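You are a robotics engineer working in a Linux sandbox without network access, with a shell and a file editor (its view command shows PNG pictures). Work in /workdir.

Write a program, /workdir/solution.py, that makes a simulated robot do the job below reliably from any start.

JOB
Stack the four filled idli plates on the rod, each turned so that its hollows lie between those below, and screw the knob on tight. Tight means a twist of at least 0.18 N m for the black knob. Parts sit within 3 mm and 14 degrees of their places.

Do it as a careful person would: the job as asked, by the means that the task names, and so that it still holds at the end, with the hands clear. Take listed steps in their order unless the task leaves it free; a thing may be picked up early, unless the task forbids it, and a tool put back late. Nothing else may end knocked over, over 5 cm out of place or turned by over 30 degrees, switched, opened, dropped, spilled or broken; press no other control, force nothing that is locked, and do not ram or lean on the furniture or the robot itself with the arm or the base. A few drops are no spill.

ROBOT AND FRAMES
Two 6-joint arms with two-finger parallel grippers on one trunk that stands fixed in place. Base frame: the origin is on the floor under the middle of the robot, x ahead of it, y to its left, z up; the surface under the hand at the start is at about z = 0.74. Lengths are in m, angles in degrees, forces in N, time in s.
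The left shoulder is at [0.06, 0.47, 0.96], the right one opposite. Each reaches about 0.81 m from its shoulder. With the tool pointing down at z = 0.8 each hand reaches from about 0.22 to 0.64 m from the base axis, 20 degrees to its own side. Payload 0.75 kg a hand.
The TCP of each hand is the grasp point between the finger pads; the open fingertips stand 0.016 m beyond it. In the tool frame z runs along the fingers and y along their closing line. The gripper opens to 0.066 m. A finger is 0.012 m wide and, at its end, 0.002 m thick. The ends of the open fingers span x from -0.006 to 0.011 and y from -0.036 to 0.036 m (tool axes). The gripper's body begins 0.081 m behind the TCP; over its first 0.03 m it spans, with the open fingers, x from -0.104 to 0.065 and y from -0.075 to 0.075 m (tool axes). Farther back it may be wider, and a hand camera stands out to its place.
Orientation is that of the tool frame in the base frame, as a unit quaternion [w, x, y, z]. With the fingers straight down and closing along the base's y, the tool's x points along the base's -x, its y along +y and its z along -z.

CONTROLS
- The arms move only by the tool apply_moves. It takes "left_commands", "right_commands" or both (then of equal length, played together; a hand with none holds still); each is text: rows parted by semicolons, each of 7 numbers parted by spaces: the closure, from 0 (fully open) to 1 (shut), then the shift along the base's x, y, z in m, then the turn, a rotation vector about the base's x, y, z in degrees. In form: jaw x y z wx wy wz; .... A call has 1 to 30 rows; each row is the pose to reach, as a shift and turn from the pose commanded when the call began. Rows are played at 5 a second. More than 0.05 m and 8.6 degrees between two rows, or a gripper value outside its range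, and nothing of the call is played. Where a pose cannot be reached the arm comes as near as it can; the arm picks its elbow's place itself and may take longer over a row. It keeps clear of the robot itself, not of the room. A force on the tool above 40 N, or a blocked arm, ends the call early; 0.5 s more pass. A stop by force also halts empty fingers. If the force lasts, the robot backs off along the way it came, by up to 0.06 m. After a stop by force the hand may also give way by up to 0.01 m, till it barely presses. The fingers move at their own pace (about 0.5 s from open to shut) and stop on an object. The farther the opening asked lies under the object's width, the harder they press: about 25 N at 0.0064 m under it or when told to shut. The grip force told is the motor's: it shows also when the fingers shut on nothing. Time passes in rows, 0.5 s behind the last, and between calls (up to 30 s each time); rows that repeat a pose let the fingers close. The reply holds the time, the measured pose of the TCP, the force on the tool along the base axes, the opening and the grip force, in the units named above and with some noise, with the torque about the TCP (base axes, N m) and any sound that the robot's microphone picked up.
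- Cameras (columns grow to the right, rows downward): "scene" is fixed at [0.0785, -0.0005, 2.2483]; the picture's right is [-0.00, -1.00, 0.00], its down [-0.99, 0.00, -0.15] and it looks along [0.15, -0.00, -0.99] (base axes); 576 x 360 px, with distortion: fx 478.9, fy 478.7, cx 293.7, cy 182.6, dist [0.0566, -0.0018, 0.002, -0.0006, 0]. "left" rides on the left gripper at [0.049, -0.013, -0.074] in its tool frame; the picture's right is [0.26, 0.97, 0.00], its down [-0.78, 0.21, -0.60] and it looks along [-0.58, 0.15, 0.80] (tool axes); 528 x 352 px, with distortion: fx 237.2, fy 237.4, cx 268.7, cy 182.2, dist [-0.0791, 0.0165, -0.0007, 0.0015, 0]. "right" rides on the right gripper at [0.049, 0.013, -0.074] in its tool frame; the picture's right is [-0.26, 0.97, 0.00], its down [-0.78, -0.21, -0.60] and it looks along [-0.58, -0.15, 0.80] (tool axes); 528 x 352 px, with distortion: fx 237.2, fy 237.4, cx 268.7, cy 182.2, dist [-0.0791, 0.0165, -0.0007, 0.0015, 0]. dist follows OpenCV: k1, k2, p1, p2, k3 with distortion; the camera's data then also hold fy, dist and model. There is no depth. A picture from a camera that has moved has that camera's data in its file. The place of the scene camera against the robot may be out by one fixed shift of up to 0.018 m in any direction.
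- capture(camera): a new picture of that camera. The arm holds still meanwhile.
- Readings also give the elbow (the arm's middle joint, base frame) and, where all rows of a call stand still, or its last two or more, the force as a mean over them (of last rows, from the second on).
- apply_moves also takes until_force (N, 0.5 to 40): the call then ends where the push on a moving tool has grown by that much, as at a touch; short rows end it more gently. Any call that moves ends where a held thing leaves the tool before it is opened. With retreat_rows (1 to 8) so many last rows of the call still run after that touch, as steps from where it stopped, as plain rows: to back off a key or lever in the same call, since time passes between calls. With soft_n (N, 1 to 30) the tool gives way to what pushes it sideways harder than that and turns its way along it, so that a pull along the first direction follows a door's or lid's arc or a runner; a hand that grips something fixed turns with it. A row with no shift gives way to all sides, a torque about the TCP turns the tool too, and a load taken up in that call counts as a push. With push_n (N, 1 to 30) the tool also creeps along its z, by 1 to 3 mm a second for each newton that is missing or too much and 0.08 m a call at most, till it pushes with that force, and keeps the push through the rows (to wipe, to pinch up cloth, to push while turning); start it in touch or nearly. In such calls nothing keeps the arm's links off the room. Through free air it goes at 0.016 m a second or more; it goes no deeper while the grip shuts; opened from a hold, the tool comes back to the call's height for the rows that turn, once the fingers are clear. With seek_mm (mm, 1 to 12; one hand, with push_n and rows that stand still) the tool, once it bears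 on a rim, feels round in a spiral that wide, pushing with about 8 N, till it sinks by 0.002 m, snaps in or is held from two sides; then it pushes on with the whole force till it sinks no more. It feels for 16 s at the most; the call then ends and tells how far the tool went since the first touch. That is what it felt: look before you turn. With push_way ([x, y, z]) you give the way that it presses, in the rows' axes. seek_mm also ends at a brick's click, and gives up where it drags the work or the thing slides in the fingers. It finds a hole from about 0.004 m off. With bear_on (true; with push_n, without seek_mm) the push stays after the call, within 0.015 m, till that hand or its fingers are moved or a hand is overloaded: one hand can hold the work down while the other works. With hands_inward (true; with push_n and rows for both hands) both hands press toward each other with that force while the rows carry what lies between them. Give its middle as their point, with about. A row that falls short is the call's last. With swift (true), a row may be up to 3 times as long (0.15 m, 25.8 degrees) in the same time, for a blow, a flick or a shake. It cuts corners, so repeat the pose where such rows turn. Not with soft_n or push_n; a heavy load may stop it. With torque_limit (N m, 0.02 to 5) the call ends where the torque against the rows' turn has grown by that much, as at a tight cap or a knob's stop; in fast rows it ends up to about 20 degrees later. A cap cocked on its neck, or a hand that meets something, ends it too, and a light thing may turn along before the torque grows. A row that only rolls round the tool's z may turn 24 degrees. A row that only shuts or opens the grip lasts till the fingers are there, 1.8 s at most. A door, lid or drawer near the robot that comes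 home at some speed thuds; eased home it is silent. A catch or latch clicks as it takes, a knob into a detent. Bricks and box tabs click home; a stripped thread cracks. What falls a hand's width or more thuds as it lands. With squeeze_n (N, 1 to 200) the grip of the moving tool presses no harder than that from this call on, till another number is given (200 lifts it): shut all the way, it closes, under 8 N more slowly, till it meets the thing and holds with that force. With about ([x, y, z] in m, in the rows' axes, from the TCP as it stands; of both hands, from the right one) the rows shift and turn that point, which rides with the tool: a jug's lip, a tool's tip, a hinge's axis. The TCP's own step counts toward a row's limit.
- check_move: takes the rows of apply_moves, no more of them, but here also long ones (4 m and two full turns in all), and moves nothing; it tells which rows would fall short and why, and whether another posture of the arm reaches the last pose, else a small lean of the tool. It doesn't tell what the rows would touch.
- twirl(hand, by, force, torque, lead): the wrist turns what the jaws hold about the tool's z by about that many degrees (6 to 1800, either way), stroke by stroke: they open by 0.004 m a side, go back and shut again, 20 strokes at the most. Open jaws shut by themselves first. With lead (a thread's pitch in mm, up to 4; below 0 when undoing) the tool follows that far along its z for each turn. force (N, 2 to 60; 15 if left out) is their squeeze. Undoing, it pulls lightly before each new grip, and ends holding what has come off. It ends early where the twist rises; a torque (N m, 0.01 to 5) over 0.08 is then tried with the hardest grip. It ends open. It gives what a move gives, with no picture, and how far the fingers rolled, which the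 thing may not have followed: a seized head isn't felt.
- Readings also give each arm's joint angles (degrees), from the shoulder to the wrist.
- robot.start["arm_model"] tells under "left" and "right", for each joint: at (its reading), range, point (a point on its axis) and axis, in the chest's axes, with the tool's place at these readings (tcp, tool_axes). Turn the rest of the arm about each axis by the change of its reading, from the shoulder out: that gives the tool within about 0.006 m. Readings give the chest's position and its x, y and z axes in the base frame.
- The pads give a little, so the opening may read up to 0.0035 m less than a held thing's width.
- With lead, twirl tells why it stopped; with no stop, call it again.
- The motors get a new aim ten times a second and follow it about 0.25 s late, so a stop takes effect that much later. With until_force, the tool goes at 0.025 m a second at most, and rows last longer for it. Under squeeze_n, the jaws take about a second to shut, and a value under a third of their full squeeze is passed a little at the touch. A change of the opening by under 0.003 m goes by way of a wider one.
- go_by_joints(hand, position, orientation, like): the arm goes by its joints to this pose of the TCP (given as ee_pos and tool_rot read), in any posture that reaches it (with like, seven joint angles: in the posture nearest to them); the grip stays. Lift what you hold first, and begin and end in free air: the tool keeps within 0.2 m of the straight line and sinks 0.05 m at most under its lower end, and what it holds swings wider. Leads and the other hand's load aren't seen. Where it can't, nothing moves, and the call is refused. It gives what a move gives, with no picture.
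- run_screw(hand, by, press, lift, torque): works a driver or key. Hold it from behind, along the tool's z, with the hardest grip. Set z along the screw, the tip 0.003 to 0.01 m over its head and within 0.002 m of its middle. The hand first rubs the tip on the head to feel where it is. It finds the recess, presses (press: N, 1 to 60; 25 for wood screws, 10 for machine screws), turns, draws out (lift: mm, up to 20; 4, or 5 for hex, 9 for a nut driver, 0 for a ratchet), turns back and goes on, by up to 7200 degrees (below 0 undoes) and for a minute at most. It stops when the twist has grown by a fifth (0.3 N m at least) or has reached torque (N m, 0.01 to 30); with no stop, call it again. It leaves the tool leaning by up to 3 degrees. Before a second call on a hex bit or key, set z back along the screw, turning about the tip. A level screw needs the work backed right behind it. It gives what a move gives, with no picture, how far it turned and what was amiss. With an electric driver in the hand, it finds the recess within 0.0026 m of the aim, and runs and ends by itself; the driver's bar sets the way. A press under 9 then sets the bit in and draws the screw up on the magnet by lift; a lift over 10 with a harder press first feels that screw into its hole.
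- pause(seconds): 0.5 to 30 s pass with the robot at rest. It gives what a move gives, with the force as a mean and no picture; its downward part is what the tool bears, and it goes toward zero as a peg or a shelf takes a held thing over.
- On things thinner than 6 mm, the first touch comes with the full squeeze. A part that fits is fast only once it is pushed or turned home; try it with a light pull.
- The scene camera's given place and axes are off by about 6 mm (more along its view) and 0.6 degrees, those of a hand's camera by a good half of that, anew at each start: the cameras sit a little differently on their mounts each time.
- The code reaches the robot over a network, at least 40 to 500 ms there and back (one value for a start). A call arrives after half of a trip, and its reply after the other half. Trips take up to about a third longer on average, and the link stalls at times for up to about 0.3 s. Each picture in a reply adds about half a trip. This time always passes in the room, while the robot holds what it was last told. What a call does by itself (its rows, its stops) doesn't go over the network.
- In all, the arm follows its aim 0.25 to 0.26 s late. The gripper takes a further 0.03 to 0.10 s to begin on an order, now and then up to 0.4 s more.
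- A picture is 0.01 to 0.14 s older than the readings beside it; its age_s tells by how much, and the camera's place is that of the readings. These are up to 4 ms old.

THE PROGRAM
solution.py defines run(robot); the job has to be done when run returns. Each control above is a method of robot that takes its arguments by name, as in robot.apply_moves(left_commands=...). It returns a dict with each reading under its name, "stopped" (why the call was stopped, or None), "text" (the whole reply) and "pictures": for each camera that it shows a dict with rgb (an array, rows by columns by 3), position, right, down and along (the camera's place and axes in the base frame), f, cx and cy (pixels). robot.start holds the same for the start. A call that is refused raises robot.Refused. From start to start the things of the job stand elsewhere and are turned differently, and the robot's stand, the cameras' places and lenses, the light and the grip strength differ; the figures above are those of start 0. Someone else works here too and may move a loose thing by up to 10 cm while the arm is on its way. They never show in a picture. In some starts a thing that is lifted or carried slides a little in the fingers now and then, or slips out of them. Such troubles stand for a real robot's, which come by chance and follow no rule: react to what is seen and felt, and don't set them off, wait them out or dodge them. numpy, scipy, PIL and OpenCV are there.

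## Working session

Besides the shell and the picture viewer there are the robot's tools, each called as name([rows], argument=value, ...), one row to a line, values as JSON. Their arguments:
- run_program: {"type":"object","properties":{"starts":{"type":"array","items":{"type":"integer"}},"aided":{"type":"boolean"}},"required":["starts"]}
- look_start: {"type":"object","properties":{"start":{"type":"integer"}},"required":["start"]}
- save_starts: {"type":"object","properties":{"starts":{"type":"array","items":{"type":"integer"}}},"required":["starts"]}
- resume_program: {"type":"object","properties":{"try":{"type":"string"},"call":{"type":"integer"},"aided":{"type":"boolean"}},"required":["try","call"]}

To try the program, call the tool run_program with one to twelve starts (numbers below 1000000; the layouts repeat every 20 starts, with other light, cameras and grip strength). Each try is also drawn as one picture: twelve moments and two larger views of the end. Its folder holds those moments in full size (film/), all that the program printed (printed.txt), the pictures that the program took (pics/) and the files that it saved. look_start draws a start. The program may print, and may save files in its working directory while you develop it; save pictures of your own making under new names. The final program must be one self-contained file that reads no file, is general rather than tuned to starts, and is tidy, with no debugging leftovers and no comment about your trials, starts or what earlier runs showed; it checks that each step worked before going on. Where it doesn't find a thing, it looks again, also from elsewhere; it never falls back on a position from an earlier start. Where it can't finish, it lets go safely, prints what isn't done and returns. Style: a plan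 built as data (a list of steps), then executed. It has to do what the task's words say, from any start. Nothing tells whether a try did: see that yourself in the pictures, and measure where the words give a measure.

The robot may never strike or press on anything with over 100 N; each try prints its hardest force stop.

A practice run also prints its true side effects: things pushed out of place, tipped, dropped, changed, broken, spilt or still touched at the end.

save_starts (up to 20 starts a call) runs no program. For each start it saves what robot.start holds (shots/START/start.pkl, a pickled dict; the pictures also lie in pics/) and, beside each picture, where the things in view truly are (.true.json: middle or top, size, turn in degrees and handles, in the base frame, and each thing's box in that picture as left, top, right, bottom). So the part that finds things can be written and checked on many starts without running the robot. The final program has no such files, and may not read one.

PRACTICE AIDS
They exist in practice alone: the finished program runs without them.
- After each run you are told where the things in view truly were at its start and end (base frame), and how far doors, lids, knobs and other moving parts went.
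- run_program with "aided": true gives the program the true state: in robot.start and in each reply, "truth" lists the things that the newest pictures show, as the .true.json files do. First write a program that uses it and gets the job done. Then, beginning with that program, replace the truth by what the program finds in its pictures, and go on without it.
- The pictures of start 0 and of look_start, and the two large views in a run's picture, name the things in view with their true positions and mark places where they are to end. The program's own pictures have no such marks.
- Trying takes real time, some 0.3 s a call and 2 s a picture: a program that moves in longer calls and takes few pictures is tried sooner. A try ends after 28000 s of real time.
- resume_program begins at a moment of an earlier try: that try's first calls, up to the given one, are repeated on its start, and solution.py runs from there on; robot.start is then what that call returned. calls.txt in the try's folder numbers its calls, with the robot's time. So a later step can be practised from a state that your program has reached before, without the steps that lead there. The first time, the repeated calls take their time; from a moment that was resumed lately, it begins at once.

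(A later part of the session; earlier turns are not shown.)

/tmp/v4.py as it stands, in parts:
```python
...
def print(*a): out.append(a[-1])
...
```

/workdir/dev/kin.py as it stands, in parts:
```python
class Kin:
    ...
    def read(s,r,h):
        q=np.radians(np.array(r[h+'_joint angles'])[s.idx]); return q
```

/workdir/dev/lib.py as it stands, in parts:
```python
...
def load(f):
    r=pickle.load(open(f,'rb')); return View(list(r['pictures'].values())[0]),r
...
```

View /tmp/m1.png

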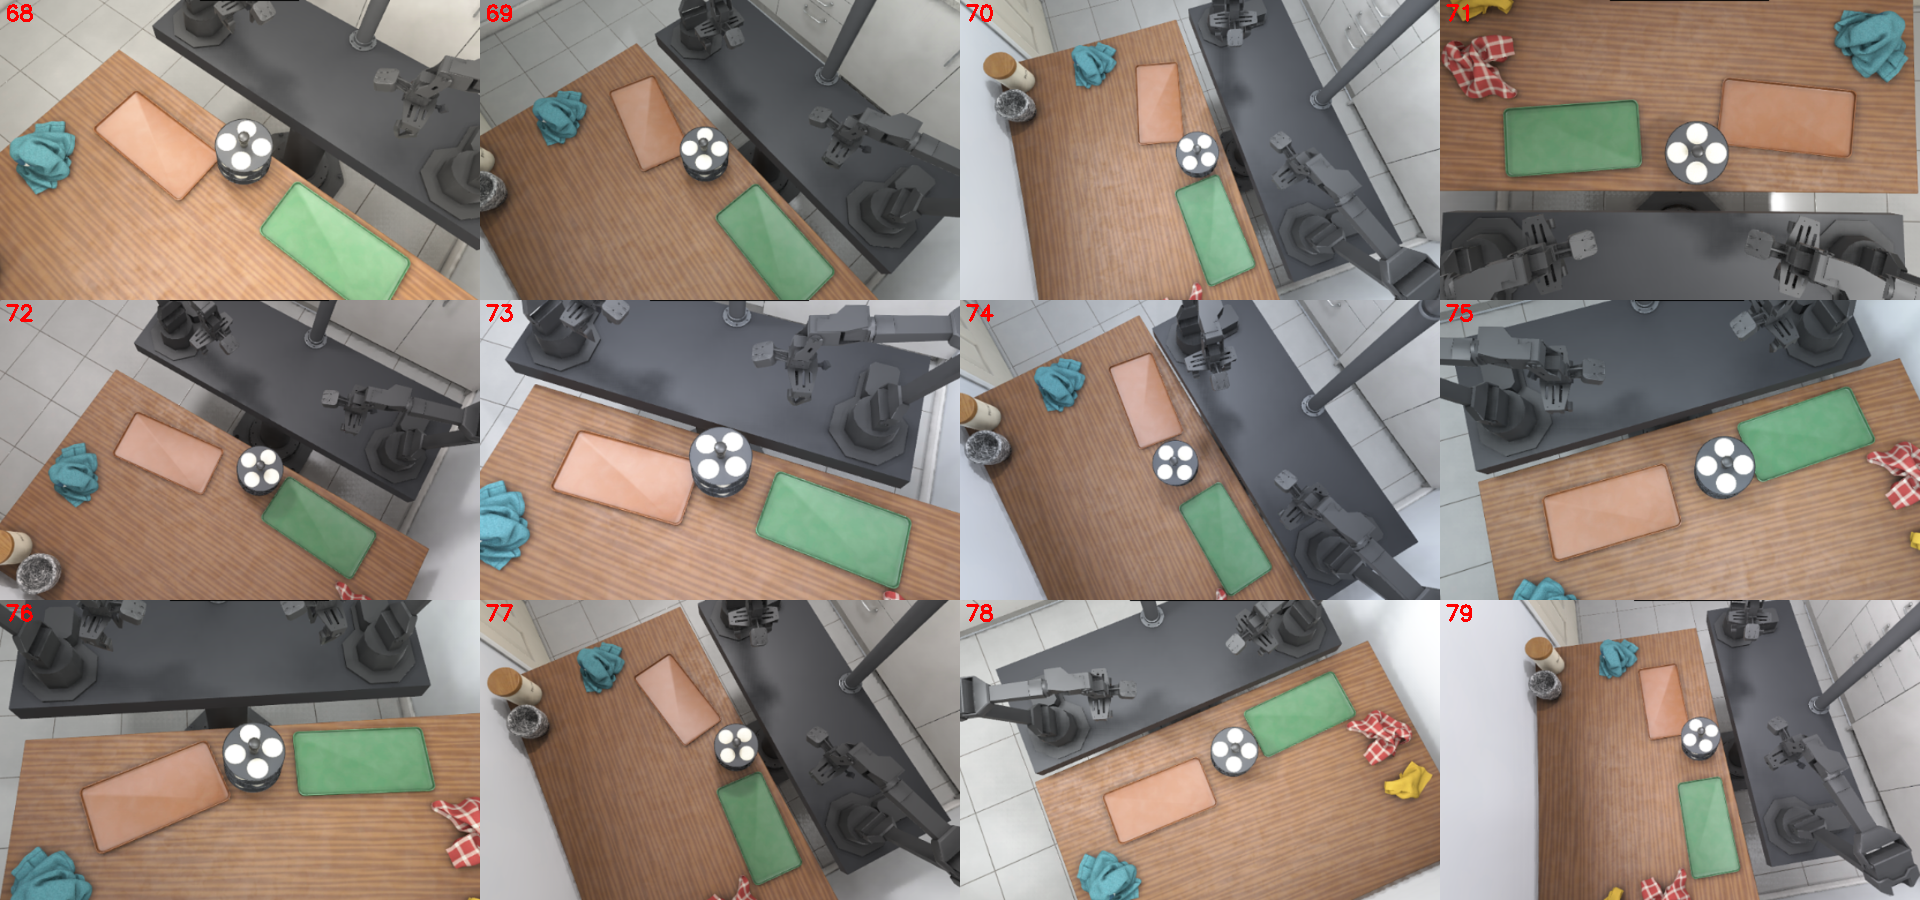

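View /tmp/m2.png

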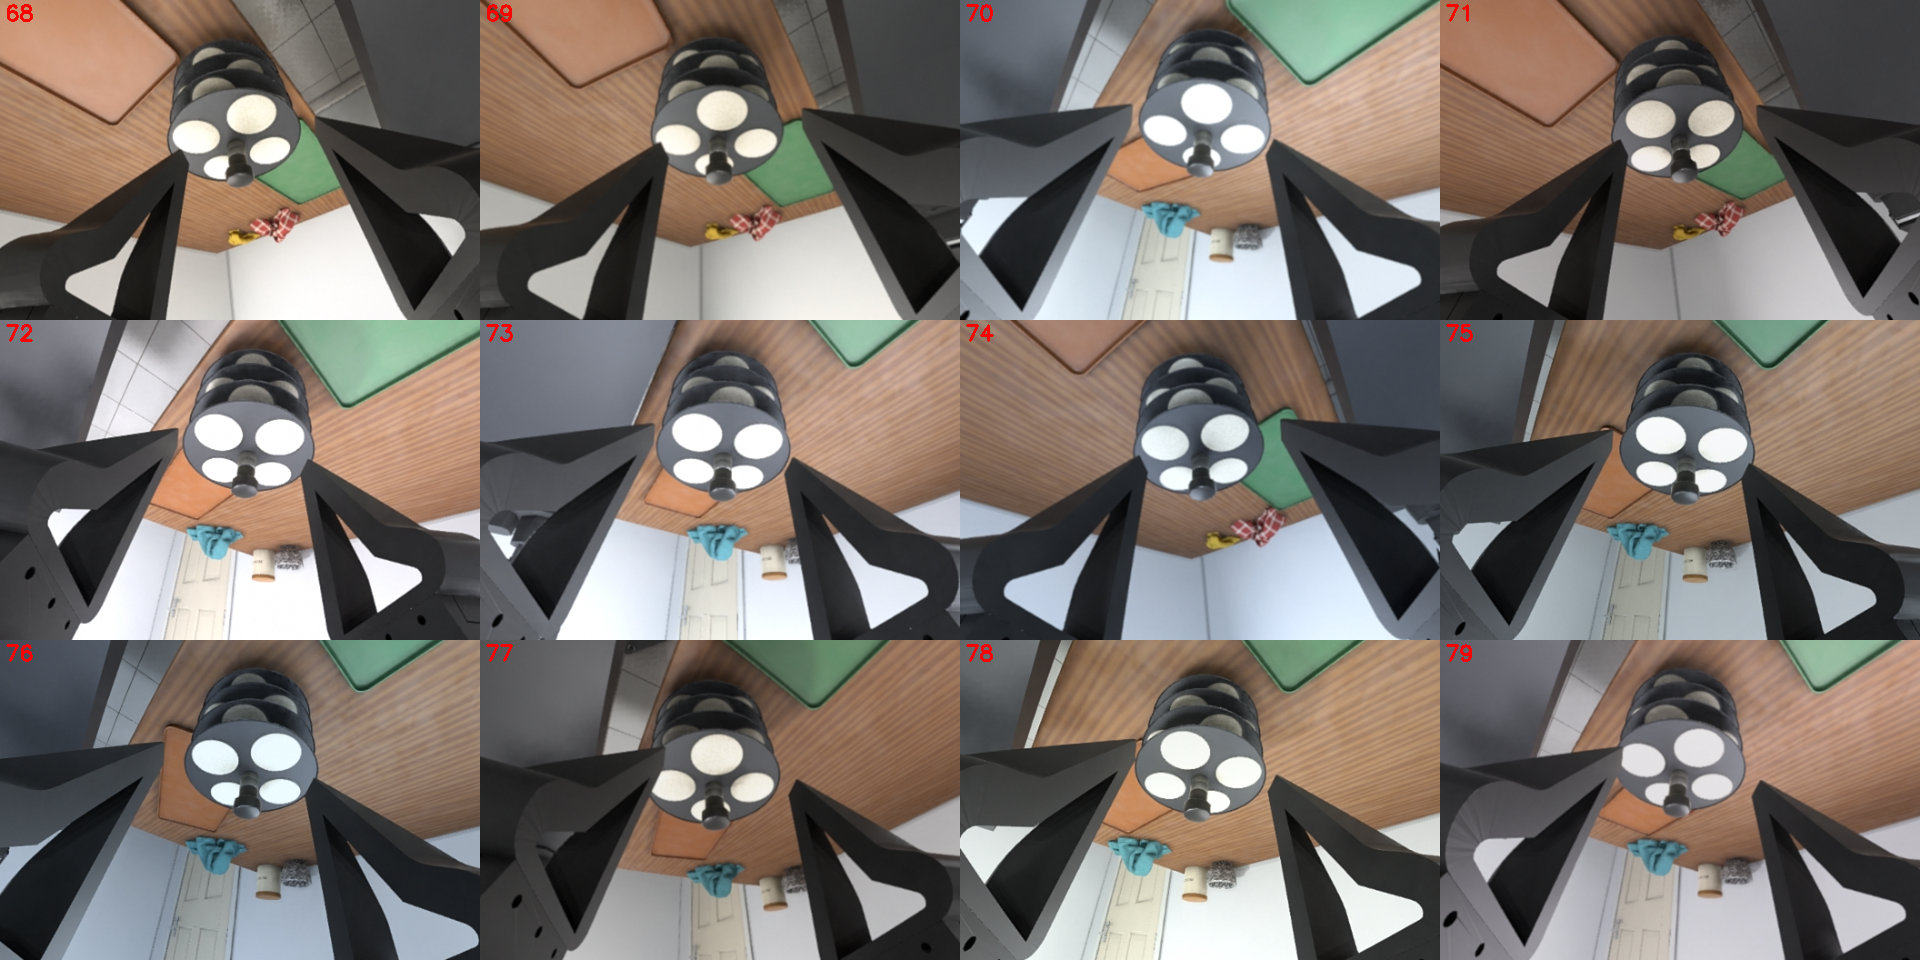

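```bash
cd /workdir; cat > /tmp/v5.py <<'EOF'
import glob,re,pickle,numpy as np,collections
snd=collections.Counter()
for d in sorted(glob.glob('/workdir/runs/03[23]_start*')):
    T=open(d+'/debug.txt').read()
    rows=re.findall(r'tighten (\d+) (\S+) .*?\[\(\[[^\]]*\], (\S+), \d+\)\] \[\(\[[^\]]*\], (\S+), \d+\)\]',T)
    rel=np.unwrap([float(k)-float(s) for _,_,k,s in rows],period=360)
    print(d[-11:],[float(r[1]) for r in rows],'knob on rod',(rel-rel[0]).astype(int).tolist())
    for n,kw,r in pickle.load(open(d+'/log.pkl','rb')):
        for k,v in r.items():
            if 'sound' in k and v: snd[re.sub(r'[\d.]+','#',str(v))[:80]]+=1
print(snd)
EOF
python3 /tmp/v5.py
```

```text
032_start40 [0.13, 0.19, 0.25, 0.23, 0.29, 0.37] knob on rod [0, -6, -11, -18, -23, -27]
032_start41 [0.11, 0.22, 0.27, 0.33, 0.36] knob on rod [0, -7, -11, -17, -22]
032_start43 [0.11, 0.26, 0.28, 0.29, 0.34] knob on rod [0, -5, -12, -18, -22]
032_start44 [0.11, 0.17, 0.15, 0.27, 0.32, 0.36] knob on rod [0, -5, -12, -19, -22, -26]
032_start47 [0.2, 0.24, 0.3, 0.29, 0.31, 0.31, 0.22, 0.24, 0.11, 0.06, 0.27, 0.42] knob on rod [0, -7, -13, -17, -21, -23, -23, -24, -23, -23, -24, -25]
032_start48 [0.1, 0.06, 0.09, 0.15, 0.26, 0.17, 0.19, 0.2, 0.09, 0.01, 0.41] knob on rod [0, -6, -13, -19, -24, -28, -30, -31, -31, -31, -31]
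032_start49 [0.17, 0.15, 0.3, 0.3, 0.39] knob on rod [0, -7, -12, -19, -25]
032_start51 [0.09, 0.14, 0.18, 0.27, 0.35] knob on rod [0, -6, -12, -19, -24]
032_start52 [0.14, 0.22, 0.27, 0.27, 0.41] knob on rod [0, -6, -12, -17, -22]
032_start53 [0.21, 0.22, 0.32, 0.36] knob on rod [0, -7, -13, -18]
032_start54 [0.16, 0.22, 0.25, 0.26, 0.33] knob on rod [0, -7, -13, -18, -24]
032_start55 [0.09, 0.17, 0.19, 0.25, 0.3, 0.31, 0.33, 0.26, 0.24, 0.2, 0.08, -0.01, 0.28, 0.36] knob on rod [0, -6, -12, -19, -24, -27, -30, -31, -32, -32, -33, -32, -33, -34]
033_start56 [0.16, 0.28, 0.32, 0.35] knob on rod [0, -6, -12, -16]
033_start57 [0.1, 0.15, 0.15, 0.2, 0.29, 0.31, 0.34] knob on rod [0, -7, -11, -17, -23, -28, -32]
033_start58 [0.12, 0.15, 0.22, 0.28, 0.35] knob on rod [0, -7, -13, -18, -24]
033_start59 [0.14, 0.14, 0.21, 0.25, 0.27, 0.29, 0.32, 0.38] knob on rod [0, -5, -12, -19, -25, -29, -34, -38]
033_start60 [0.08, 0.15, 0.14, 0.25, 0.27, 0.34] knob on rod [0, -6, -13, -18, -25, -30]
033_start61 [0.13, 0.17, 0.21, 0.3, 0.32, 0.46] knob on rod [0, -6, -10, -17, -22, -29]
033_start62 [0.12, 0.12, 0.17, 0.28, 0.32, 0.26, 0.37] knob on rod [0, -5, -11, -17, -21, -24, -28]
033_start63 [0.16, 0.12, 0.24, 0.26, 0.23, 0.29, 0.27, 0.17, 0.08, 0.09, 0.26, 0.39] knob on rod [0, -7, -12, -18, -19, -20, -21, -21, -22, -22, -23, -24]
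033_start64 [0.14, 0.2, 0.26, 0.35] knob on rod [0, -6, -12, -18]
033_start65 [0.06, 0.12, 0.14, 0.19, 0.31, 0.31, 0.4] knob on rod [0, -5, -12, -18, -24, -30, -36]
033_start66 [0.08, 0.11, 0.19, 0.21, 0.26, 0.29, 0.21, 0.34] knob on rod [0, -5, -12, -18, -24, -28, -31, -32]
033_start67 [0.13, 0.27, 0.27, 0.37] knob on rod [0, -7, -13, -17]
Counter()
```

```bash
cd /workdir; cat > /tmp/v6.py <<'EOF'
import glob,cv2,numpy as np,pickle,re,collections
rows=[]
for k in (70,71,73,76,79):
    fs=sorted(glob.glob(f'/workdir/runs/034_start{k}/pics/*scene*.png')); print(k,[f.split('/')[-1] for f in fs])
    ims=[]
    for f in fs[1:7]:
        im=cv2.imread(f)[40:260,110:470]; im=cv2.resize(im,(324,198)); cv2.putText(im,f"{k} {f.split('/')[-1][:3]}",(5,16),0,0.5,(0,0,255),2); ims.append(im)
    ims+=[np.zeros_like(ims[0])]*(6-len(ims)); rows.append(np.hstack(ims))
cv2.imwrite('/tmp/m3.png',np.vstack(rows))
c=collections.Counter()
for d in sorted(glob.glob('/workdir/runs/033_start*')):
    for n,kw,r in pickle.load(open(d+'/log.pkl','rb')):
        for w in re.findall(r'crack|thud|click|clatter',r.get('text','')): c[d[-7:],w]+=1
print(c)
EOF
python3 /tmp/v6.py
```

```text
70 ['000_scene.png', '011_scene.png', '020_scene.png', '058_scene.png', '082_scene.png', '189_scene.png']
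71 ['000_scene.png', '011_scene.png', '020_scene.png', '056_scene.png', '257_scene.png']
73 ['000_scene.png', '011_scene.png', '020_scene.png', '059_scene.png', '332_scene.png']
76 ['000_scene.png', '011_scene.png', '020_scene.png', '038_scene.png', '069_scene.png', '172_scene.png']
79 ['000_scene.png', '011_scene.png', '020_scene.png', '037_scene.png', '068_scene.png', '094_scene.png']
Counter()
```

View /tmp/m3.png

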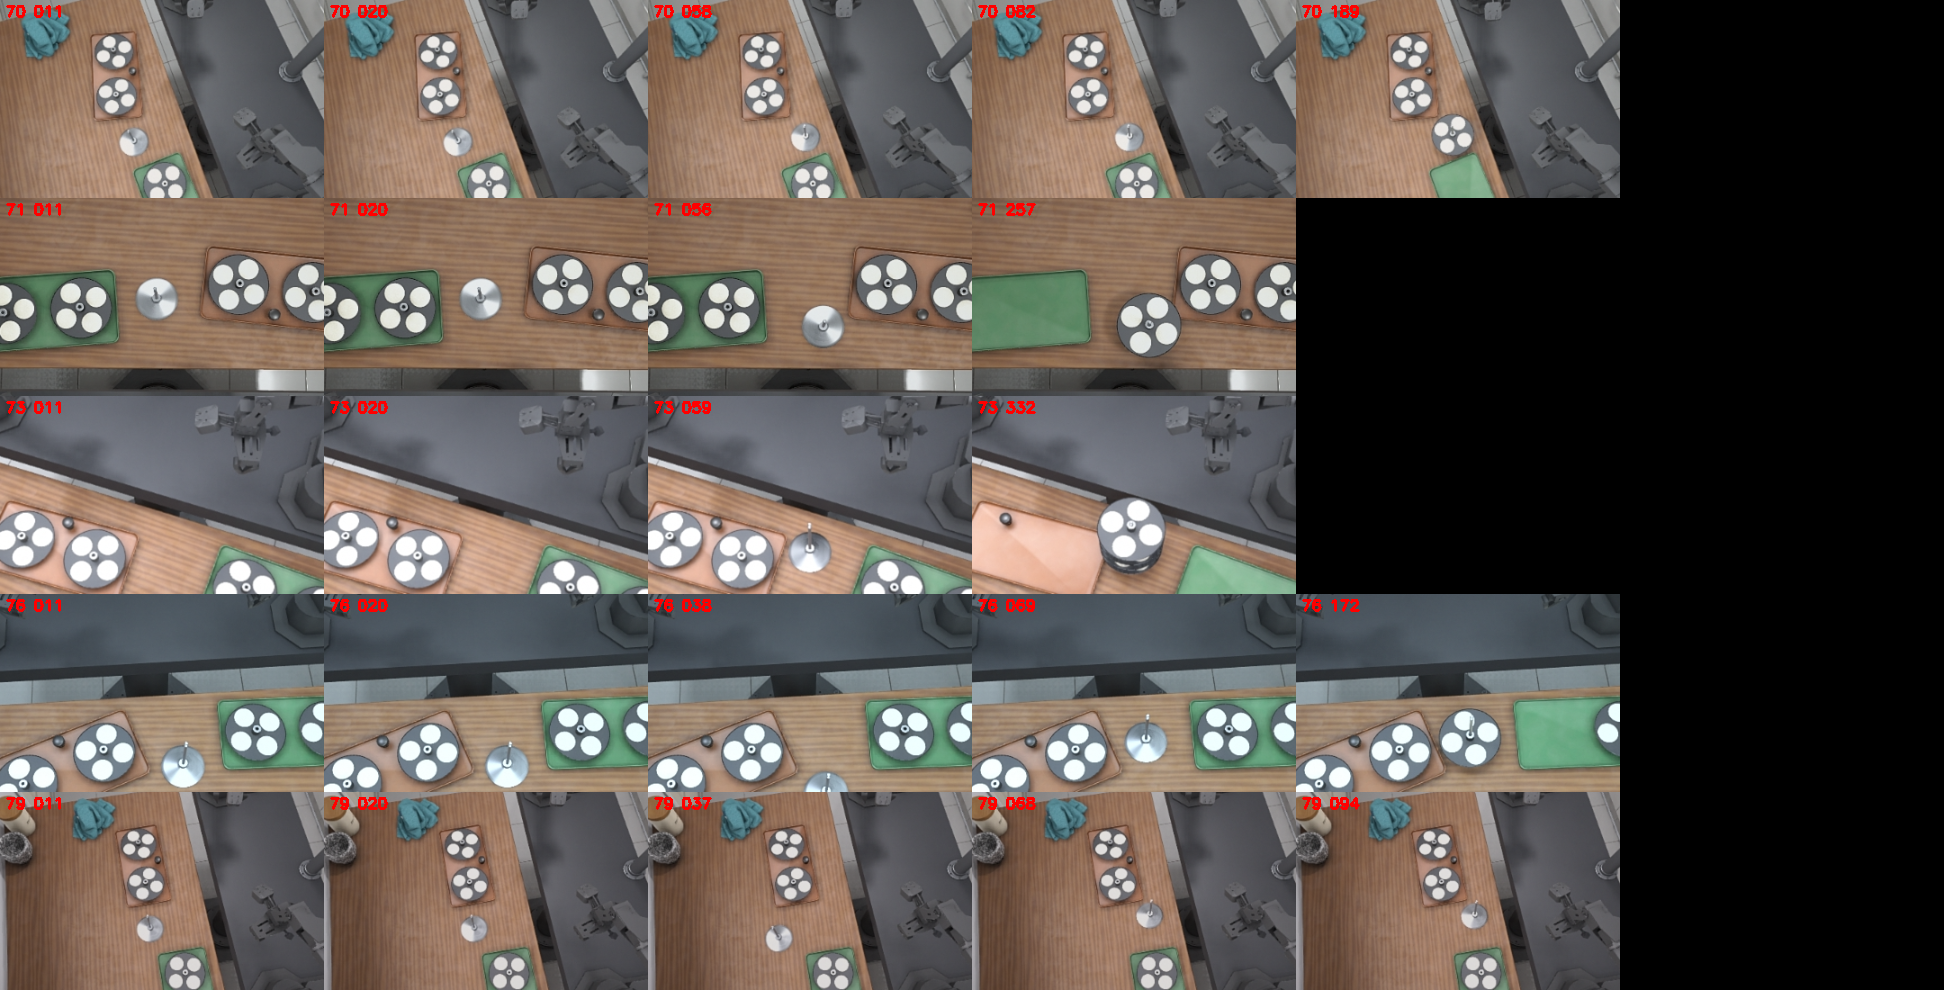

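run_program(starts=[80,81,82,83,84,85,86,87], aided=false)

```text
start 80: the program ran to its end; ended at 796 s after 516 calls; force stops 0; side effects: none; picture: runs/035_start80/film.png
truly, at the start (base frame, m): idli stand rod middle [0.425, 0.05, 0.835], turned -91.0 degrees; idli plate middle [0.342, 0.445, 0.762], turned 101.0 degrees; idli plate middle [0.328, 0.226, 0.762], turned -169.0 degrees; idli plate middle [0.404, -0.142, 0.762], turned 152.0 degrees; idli plate middle [0.402, -0.342, 0.762], turned 110.0 degrees; black knob middle [0.331, -0.241, 0.76], turned 89.0 degrees; long brown tray middle [0.403, -0.242, 0.746], turned -91.0 degrees; long green tray middle [0.344, 0.345, 0.746], turned -89.0 degrees
truly, at the end (base frame, m): idli stand rod middle [0.331, 0.039, 0.835], turned -149.0 degrees; idli plate middle [0.331, 0.039, 0.824], turned -18.0 degrees; idli plate middle [0.331, 0.039, 0.788], turned -152.0 degrees; idli plate middle [0.331, 0.039, 0.86], turned 116.0 degrees; idli plate middle [0.331, 0.039, 0.896], turned 161.0 degrees; black knob middle [0.331, 0.039, 0.93], turned -49.0 degrees; long green tray middle [0.344, 0.345, 0.746], turned -89.0 degrees; long brown tray middle [0.403, -0.242, 0.746], turned -91.0 degrees
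Done: the plates are stacked and the knob is tight.

start 81: the program ran to its end; ended at 753 s after 491 calls; force stops 0; side effects: none; picture: runs/035_start81/film.png
truly, at the start (base frame, m): idli stand rod middle [0.456, 0.093, 0.835], turned -62.0 degrees; idli plate middle [0.364, 0.516, 0.762], turned 97.0 degrees; idli plate middle [0.354, 0.316, 0.762], turned 119.0 degrees; idli plate middle [0.458, -0.124, 0.762], turned 154.0 degrees; idli plate middle [0.464, -0.324, 0.762], turned 112.0 degrees; black knob middle [0.389, -0.226, 0.76], turned 91.0 degrees; long brown tray middle [0.461, -0.224, 0.746], turned -89.0 degrees; long green tray middle [0.359, 0.416, 0.746], turned -93.0 degrees
truly, at the end (base frame, m): idli stand rod middle [0.367, 0.078, 0.835], turned -34.0 degrees; idli plate middle [0.367, 0.078, 0.824], turned 41.0 degrees; idli plate middle [0.367, 0.077, 0.788], turned 176.0 degrees; idli plate middle [0.367, 0.077, 0.86], turned 176.0 degrees; idli plate middle [0.367, 0.077, 0.896], turned 134.0 degrees; black knob middle [0.367, 0.078, 0.93], turned 27.0 degrees; long green tray middle [0.359, 0.416, 0.746], turned -93.0 degrees
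Done: the plates are stacked and the knob is tight.

start 82: the program ran to its end; ended at 801 s after 494 calls; force stops 0; side effects: none; picture: runs/035_start82/film.png
truly, at the start (base frame, m): idli stand rod middle [0.475, 0.062, 0.835], turned -92.0 degrees; idli plate middle [0.385, 0.495, 0.762], turned 95.0 degrees; idli plate middle [0.369, 0.296, 0.762], turned 117.0 degrees; idli plate middle [0.422, -0.138, 0.762], turned 144.0 degrees; idli plate middle [0.392, -0.336, 0.762], turned 102.0 degrees; black knob middle [0.336, -0.226, 0.76], turned 81.0 degrees; long brown tray middle [0.407, -0.237, 0.746], turned -99.0 degrees; long green tray middle [0.377, 0.395, 0.746], turned -95.0 degrees
truly, at the end (base frame, m): idli stand rod middle [0.378, 0.064, 0.835], turned -9.0 degrees; idli plate middle [0.379, 0.064, 0.824], turned -149.0 degrees; idli plate middle [0.379, 0.064, 0.788], turned 76.0 degrees; idli plate middle [0.379, 0.064, 0.86], turned -103.0 degrees; idli plate middle [0.379, 0.064, 0.896], turned -58.0 degrees; black knob middle [0.378, 0.064, 0.93], turned -171.0 degrees; long green tray middle [0.377, 0.395, 0.746], turned -95.0 degrees; long brown tray middle [0.407, -0.237, 0.746], turned -99.0 degrees
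Done: the plates are stacked and the knob is tight.

start 83: the program ran to its end; ended at 848 s after 559 calls; force stops 0; side effects: none; picture: runs/035_start83/film.png
truly, at the start (base frame, m): idli stand rod middle [0.499, 0.069, 0.835], turned -91.0 degrees; idli plate middle [0.435, 0.506, 0.762], turned 177.0 degrees; idli plate middle [0.45, 0.295, 0.762], turned 122.0 degrees; idli plate middle [0.498, -0.119, 0.762], turned 150.0 degrees; idli plate middle [0.486, -0.318, 0.762], turned 108.0 degrees; black knob middle [0.42, -0.214, 0.76], turned 87.0 degrees; long green tray middle [0.45, 0.395, 0.746], turned -90.0 degrees; long brown tray middle [0.492, -0.219, 0.746], turned -93.0 degrees
truly, at the end (base frame, m): idli stand rod middle [0.394, 0.073, 0.835], turned -116.0 degrees; idli plate middle [0.394, 0.073, 0.824], turned 123.0 degrees; idli plate middle [0.394, 0.072, 0.788], turned -11.0 degrees; idli plate middle [0.395, 0.074, 0.86], turned 168.0 degrees; idli plate middle [0.394, 0.073, 0.896], turned 34.0 degrees; black knob middle [0.394, 0.073, 0.93], turned 93.0 degrees
Could not set the knob on the rod: the top plate does not show.
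Done: the plates are stacked and the knob is tight.

start 84: the program ran to its end; ended at 738 s after 509 calls; force stops 0; side effects: none; picture: runs/035_start84/film.png
truly, at the start (base frame, m): idli stand rod middle [0.519, 0.038, 0.835], turned -97.0 degrees; idli plate middle [0.368, 0.448, 0.762], turned 103.0 degrees; idli plate middle [0.379, 0.249, 0.762], turned 125.0 degrees; idli plate middle [0.393, -0.171, 0.762], turned 156.0 degrees; idli plate middle [0.403, -0.37, 0.762], turned 114.0 degrees; black knob middle [0.326, -0.274, 0.76], turned 93.0 degrees; long brown tray middle [0.398, -0.271, 0.746], turned -87.0 degrees; long green tray middle [0.374, 0.349, 0.746], turned -87.0 degrees
truly, at the end (base frame, m): idli stand rod middle [0.374, 0.07, 0.835], turned -104.0 degrees; idli plate middle [0.375, 0.07, 0.824], turned 85.0 degrees; idli plate middle [0.375, 0.07, 0.788], turned 130.0 degrees; idli plate middle [0.374, 0.07, 0.86], turned 128.0 degrees; idli plate middle [0.374, 0.07, 0.896], turned 85.0 degrees; black knob middle [0.374, 0.07, 0.93], turned 10.0 degrees; long brown tray middle [0.398, -0.271, 0.746], turned -87.0 degrees; long green tray middle [0.374, 0.349, 0.746], turned -87.0 degrees
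Done: the plates are stacked and the knob is tight.

start 85: the program ran to its end; ended at 801 s after 515 calls; force stops 0; side effects: none; picture: runs/035_start85/film.png
truly, at the start (base frame, m): idli stand rod middle [0.423, 0.001, 0.835], turned -104.0 degrees; idli plate middle [0.33, 0.426, 0.762], turned 103.0 degrees; idli plate middle [0.339, 0.226, 0.762], turned 125.0 degrees; idli plate middle [0.394, -0.23, 0.762], turned 153.0 degrees; idli plate middle [0.394, -0.43, 0.762], turned 111.0 degrees; black knob middle [0.322, -0.33, 0.76], turned 90.0 degrees; long green tray middle [0.334, 0.326, 0.746], turned -87.0 degrees; long brown tray middle [0.394, -0.33, 0.746], turned -90.0 degrees
truly, at the end (base frame, m): idli stand rod middle [0.338, 0.051, 0.835], turned -170.0 degrees; idli plate middle [0.338, 0.051, 0.824], turned -49.0 degrees; idli plate middle [0.337, 0.051, 0.788], turned 86.0 degrees; idli plate middle [0.338, 0.052, 0.86], turned 175.0 degrees; idli plate middle [0.337, 0.052, 0.896], turned 40.0 degrees; black knob middle [0.338, 0.051, 0.93], turned -9.0 degrees; long green tray middle [0.334, 0.326, 0.746], turned -87.0 degrees; long brown tray middle [0.394, -0.33, 0.746], turned -90.0 degrees
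Could not set the knob on the rod: it is not where it was seen.
Could not set the knob on the rod: it is not where it was seen.
Done: the plates are stacked and the knob is tight.

start 86: the program ran to its end; ended at 1018 s after 586 calls; force stops 0; side effects: none; picture: runs/035_start86/film.png
truly, at the start (base frame, m): idli stand rod middle [0.466, 0.105, 0.835], turned -84.0 degrees; idli plate middle [0.39, 0.529, 0.762], turned 95.0 degrees; idli plate middle [0.372, 0.329, 0.762], turned 117.0 degrees; idli plate middle [0.429, -0.098, 0.762], turned 149.0 degrees; idli plate middle [0.416, -0.298, 0.762], turned 107.0 degrees; black knob middle [0.351, -0.193, 0.76], turned 86.0 degrees; long brown tray middle [0.422, -0.198, 0.746], turned -94.0 degrees; long green tray middle [0.381, 0.429, 0.746], turned -95.0 degrees
truly, at the end (base frame, m): idli stand rod middle [0.379, 0.083, 0.835], turned 32.0 degrees; idli plate middle [0.38, 0.083, 0.824], turned 140.0 degrees; idli plate middle [0.379, 0.083, 0.788], turned -85.0 degrees; idli plate middle [0.38, 0.083, 0.86], turned -175.0 degrees; idli plate middle [0.38, 0.083, 0.896], turned -40.0 degrees; black knob middle [0.379, 0.083, 0.93], turned -153.0 degrees; long green tray middle [0.381, 0.429, 0.746], turned -95.0 degrees; long brown tray middle [0.422, -0.198, 0.746], turned -94.0 degrees
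Could not stack plate 2: the left arm was stopped: stopped in row 7 (left hand): the held thing left the tool; the commanded pose is now the measured one.
Could not stack plate 3: it slipped out of the fingers.
Could not stack plate 4: the right arm was stopped: stopped in row 16 (right hand): the held thing left the tool; the commanded pose is now the measured one.
Done: the plates are stacked and the knob is tight.

start 87: the program ran to its end; ended at 770 s after 507 calls; force stops 0; side effects: none; picture: runs/035_start87/film.png
truly, at the start (base frame, m): idli stand rod middle [0.529, 0.1, 0.835], turned -92.0 degrees; idli plate middle [0.375, 0.498, 0.762], turned 97.0 degrees; idli plate middle [0.356, 0.279, 0.763], turned -175.0 degrees; idli plate middle [0.411, -0.137, 0.762], turned 162.0 degrees; idli plate middle [0.443, -0.334, 0.762], turned 120.0 degrees; black knob middle [0.356, -0.247, 0.76], turned 99.0 degrees; long brown tray middle [0.427, -0.235, 0.746], turned -81.0 degrees; long green tray middle [0.37, 0.398, 0.746], turned -93.0 degrees
truly, at the end (base frame, m): idli stand rod middle [0.358, 0.066, 0.835], turned -118.0 degrees; idli plate middle [0.357, 0.066, 0.824], turned 40.0 degrees; idli plate middle [0.357, 0.066, 0.788], turned 175.0 degrees; idli plate middle [0.358, 0.067, 0.86], turned 84.0 degrees; idli plate middle [0.358, 0.066, 0.896], turned 127.0 degrees; black knob middle [0.358, 0.066, 0.93], turned 131.0 degrees; long green tray middle [0.37, 0.398, 0.746], turned -93.0 degrees; long brown tray middle [0.427, -0.235, 0.746], turned -81.0 degrees
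Done: the plates are stacked and the knob is tight.
```

```bash
cd /workdir; md5sum solution.py runs/035_start80/solution.py; python3 - <<'EOF'
Y={80:(-152,-18,116,161),81:(176,41,176,134),82:(76,-149,-103,-58),83:(-11,123,168,34),84:(130,85,128,85),85:(86,-49,175,40),86:(-85,140,-175,-40),87:(175,40,84,127)}
for k,y in Y.items(): print(k,[(b-a)%90-45 for a,b in zip(y,y[1:])])
import cv2,glob,numpy as np
def lab(f,t,s=(480,320)):
    im=cv2.resize(cv2.imread(f),s); cv2.putText(im,t,(5,20),0,0.7,(0,0,255),2); return im
ims=[lab(sorted(glob.glob(f'runs/035_start{k}/pics/*.png'))[-1],str(k)) for k in Y]
ims+=[lab(sorted(glob.glob(f'runs/035_start{k}/film/*.png'))[-1],str(k)) for k in Y]
cv2.imwrite('/tmp/m1.png',np.vstack([np.hstack(ims[i:i+4]) for i in (0,4,8,12)]))
rows=[]
for k,scenes in ((83,(-1,)),(85,(-2,-1))):
    fs=sorted(glob.glob(f'runs/035_start{k}/pics/*.png')); sc=[i for i,f in enumerate(fs) if 'scene' in f]; print(k,[fs[i][-13:] for i in sc])
    for s in scenes:
        rows.append(np.hstack([lab(f,f"{k} {f.split('/')[-1][:-4]}",(390,260)) for f in fs[sc[s]-4:sc[s]+1]]))
fs=sorted(glob.glob('runs/035_start86/pics/*scene.png')); print(fs)
rows.append(np.hstack([lab(f,f"86 {f.split('/')[-1][:-4]}",(390,260)) for f in fs[-5:]]))
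cv2.imwrite('/tmp/m2.png',np.vstack(rows))
EOF
```

```text
fd806daca281eba2490b0ff1adaa248c  solution.py
fd806daca281eba2490b0ff1adaa248c  runs/035_start80/solution.py
80 [-1, -1, 0]
81 [0, 0, 3]
82 [0, 1, 0]
83 [-1, 0, 1]
84 [0, -2, 2]
85 [0, -1, 0]
86 [0, 0, 0]
87 [0, -1, -2]
83 ['000_scene.png', '011_scene.png', '020_scene.png', '060_scene.png', '421_scene.png']
85 ['000_scene.png', '011_scene.png', '020_scene.png', '061_scene.png', '347_scene.png', '356_scene.png']
['runs/035_start86/pics/000_scene.png', 'runs/035_start86/pics/011_scene.png', 'runs/035_start86/pics/020_scene.png', 'runs/035_start86/pics/060_scene.png', 'runs/035_start86/pics/163_scene.png', 'runs/035_start86/pics/256_scene.png', 'runs/035_start86/pics/344_scene.png']
```

View /tmp/m1.png

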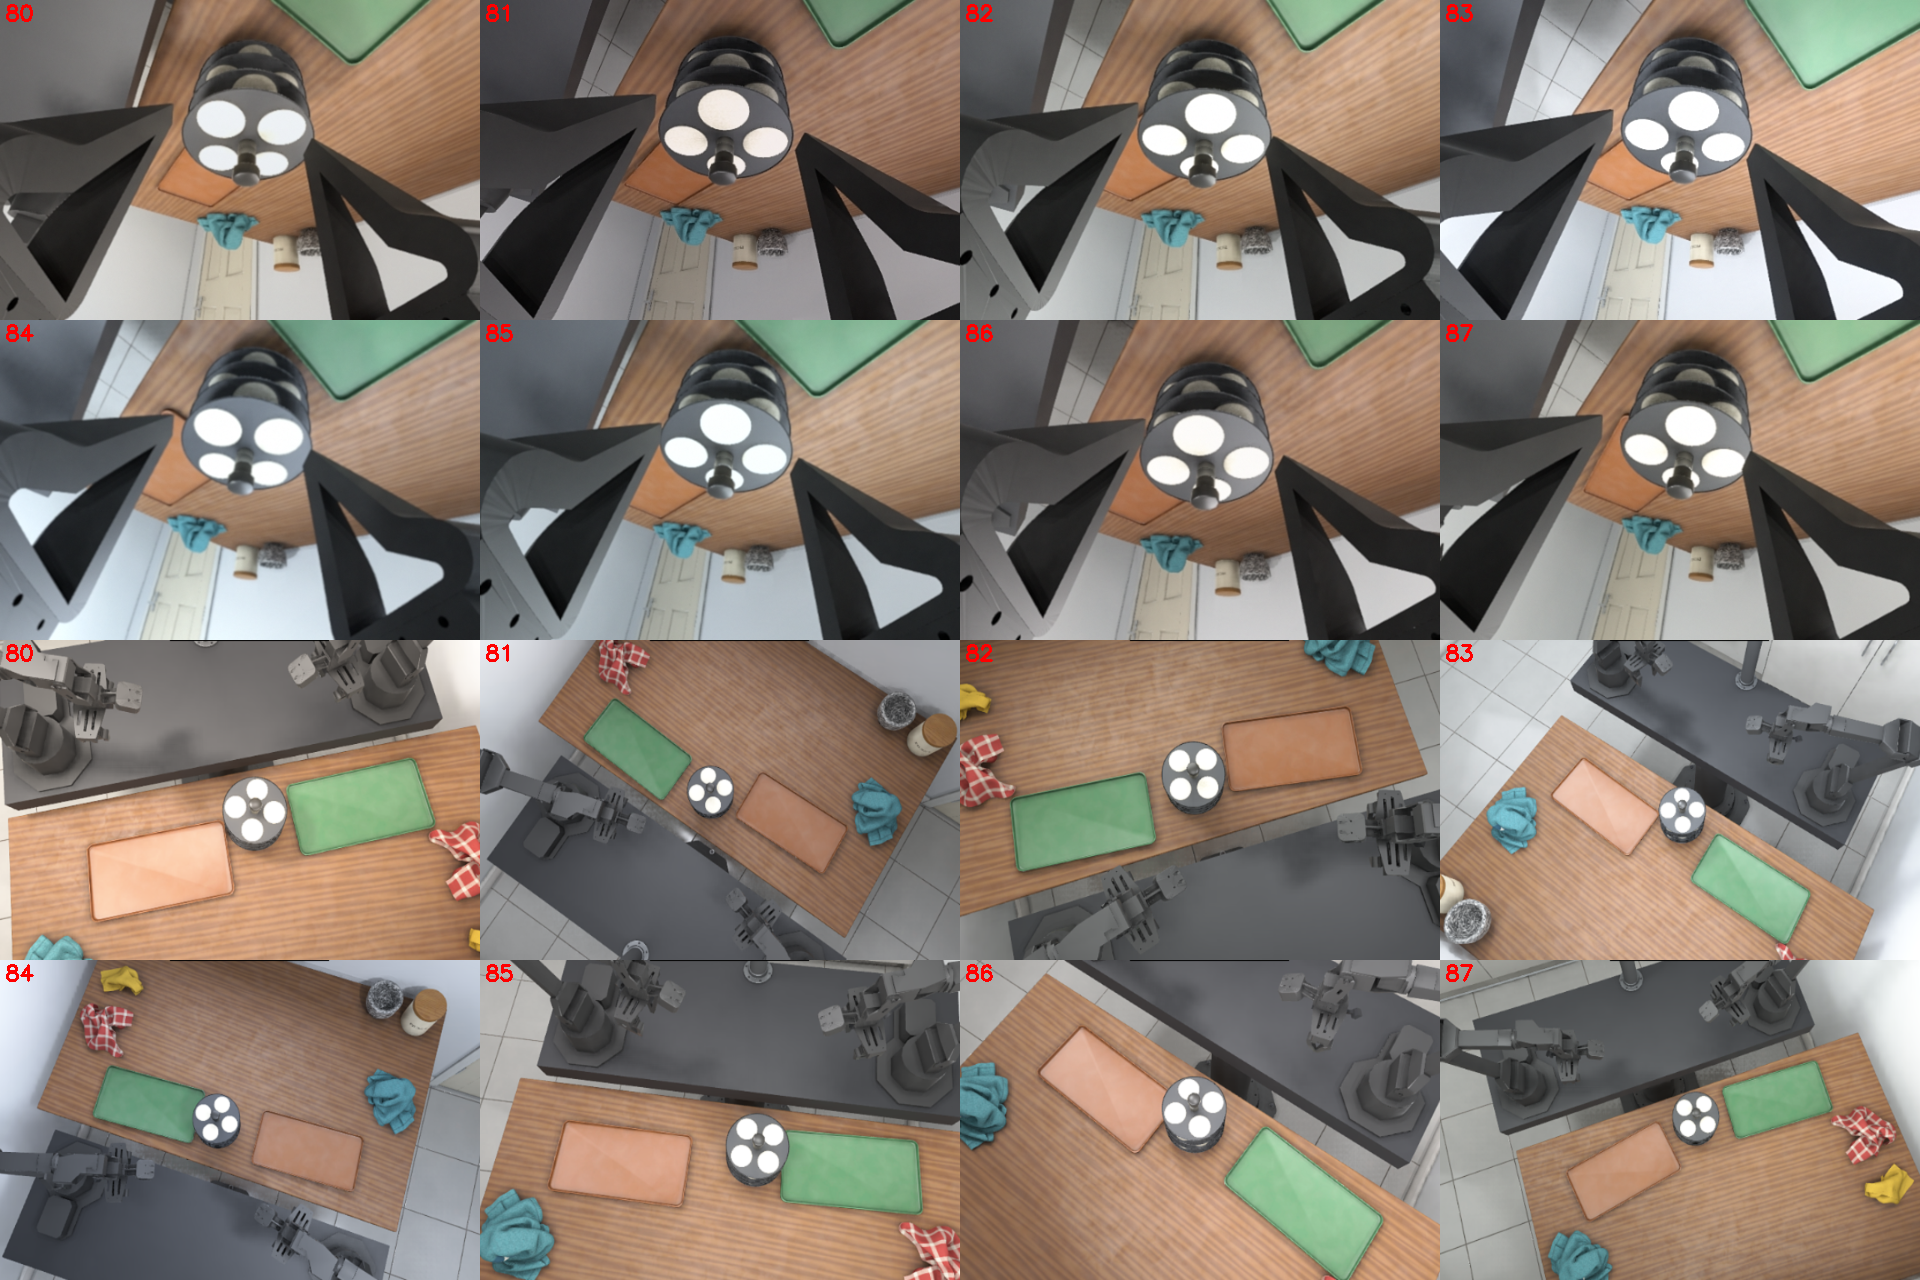

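View /tmp/m2.png

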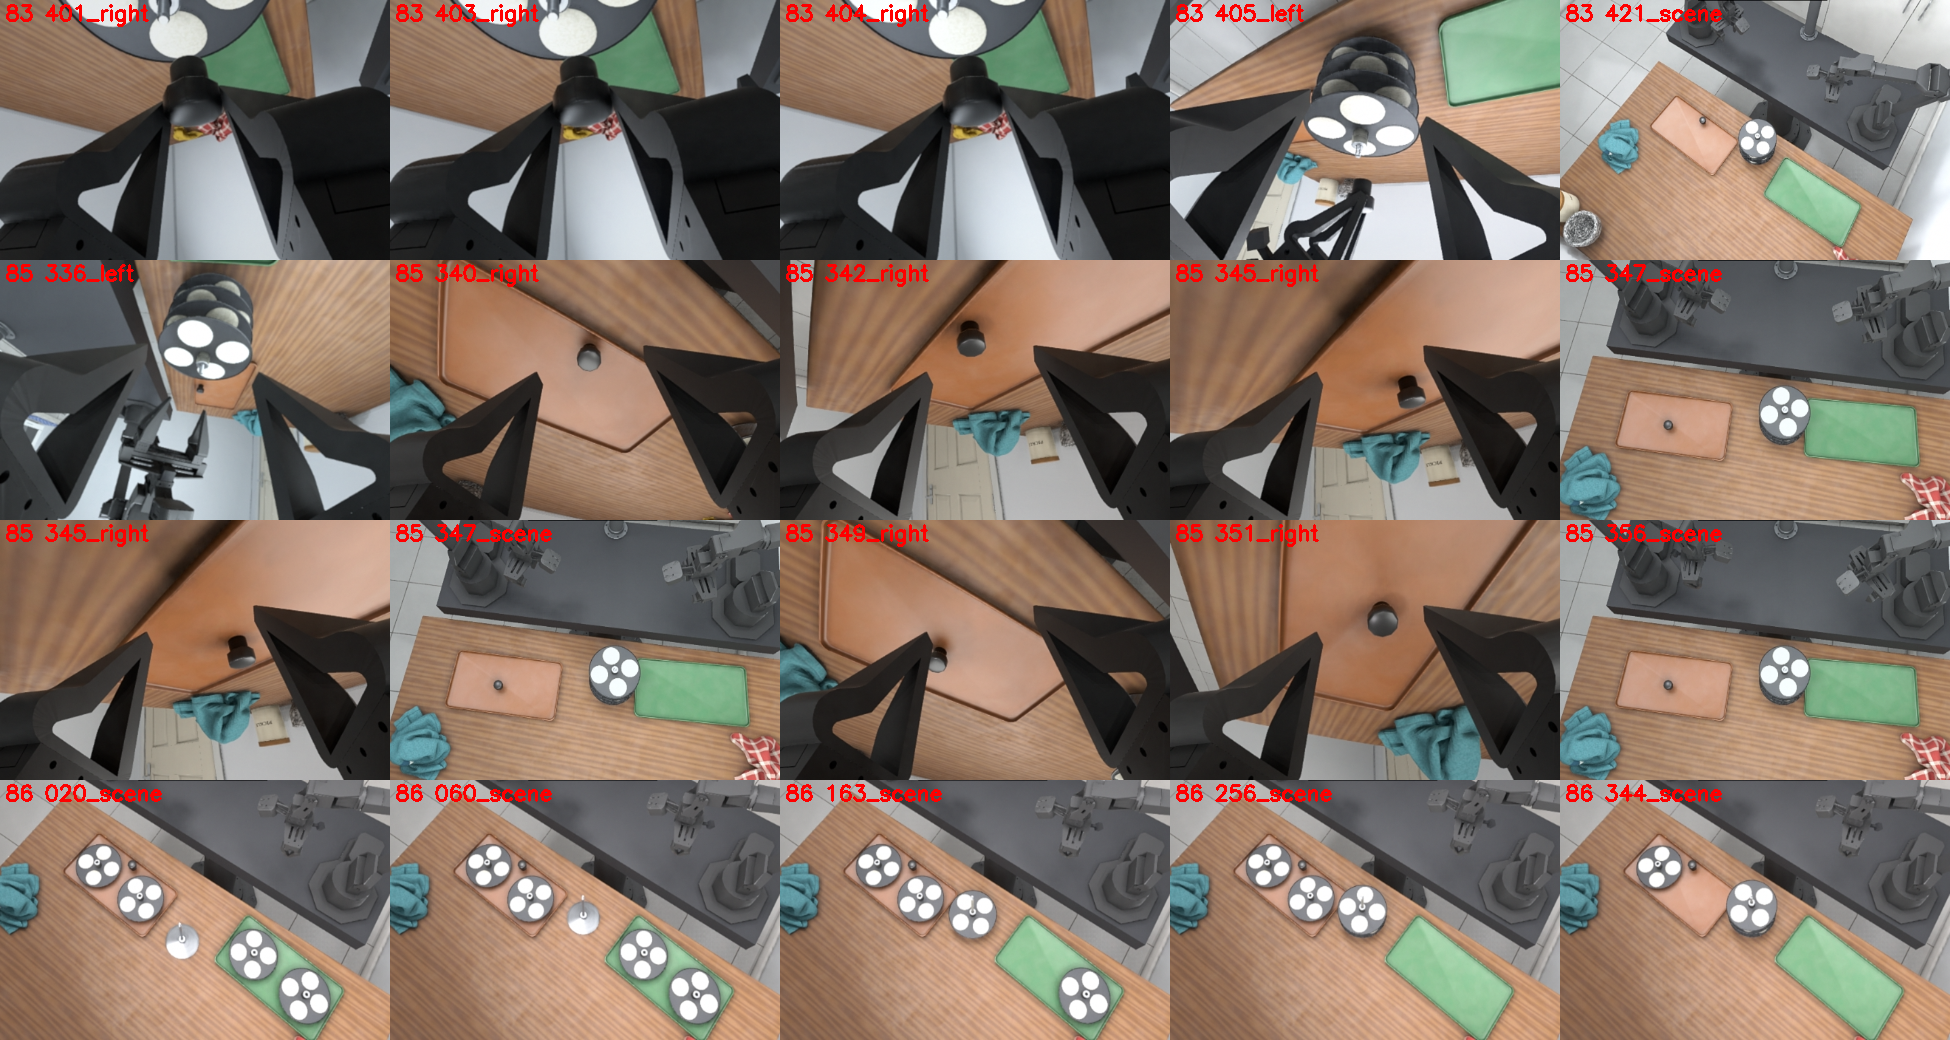

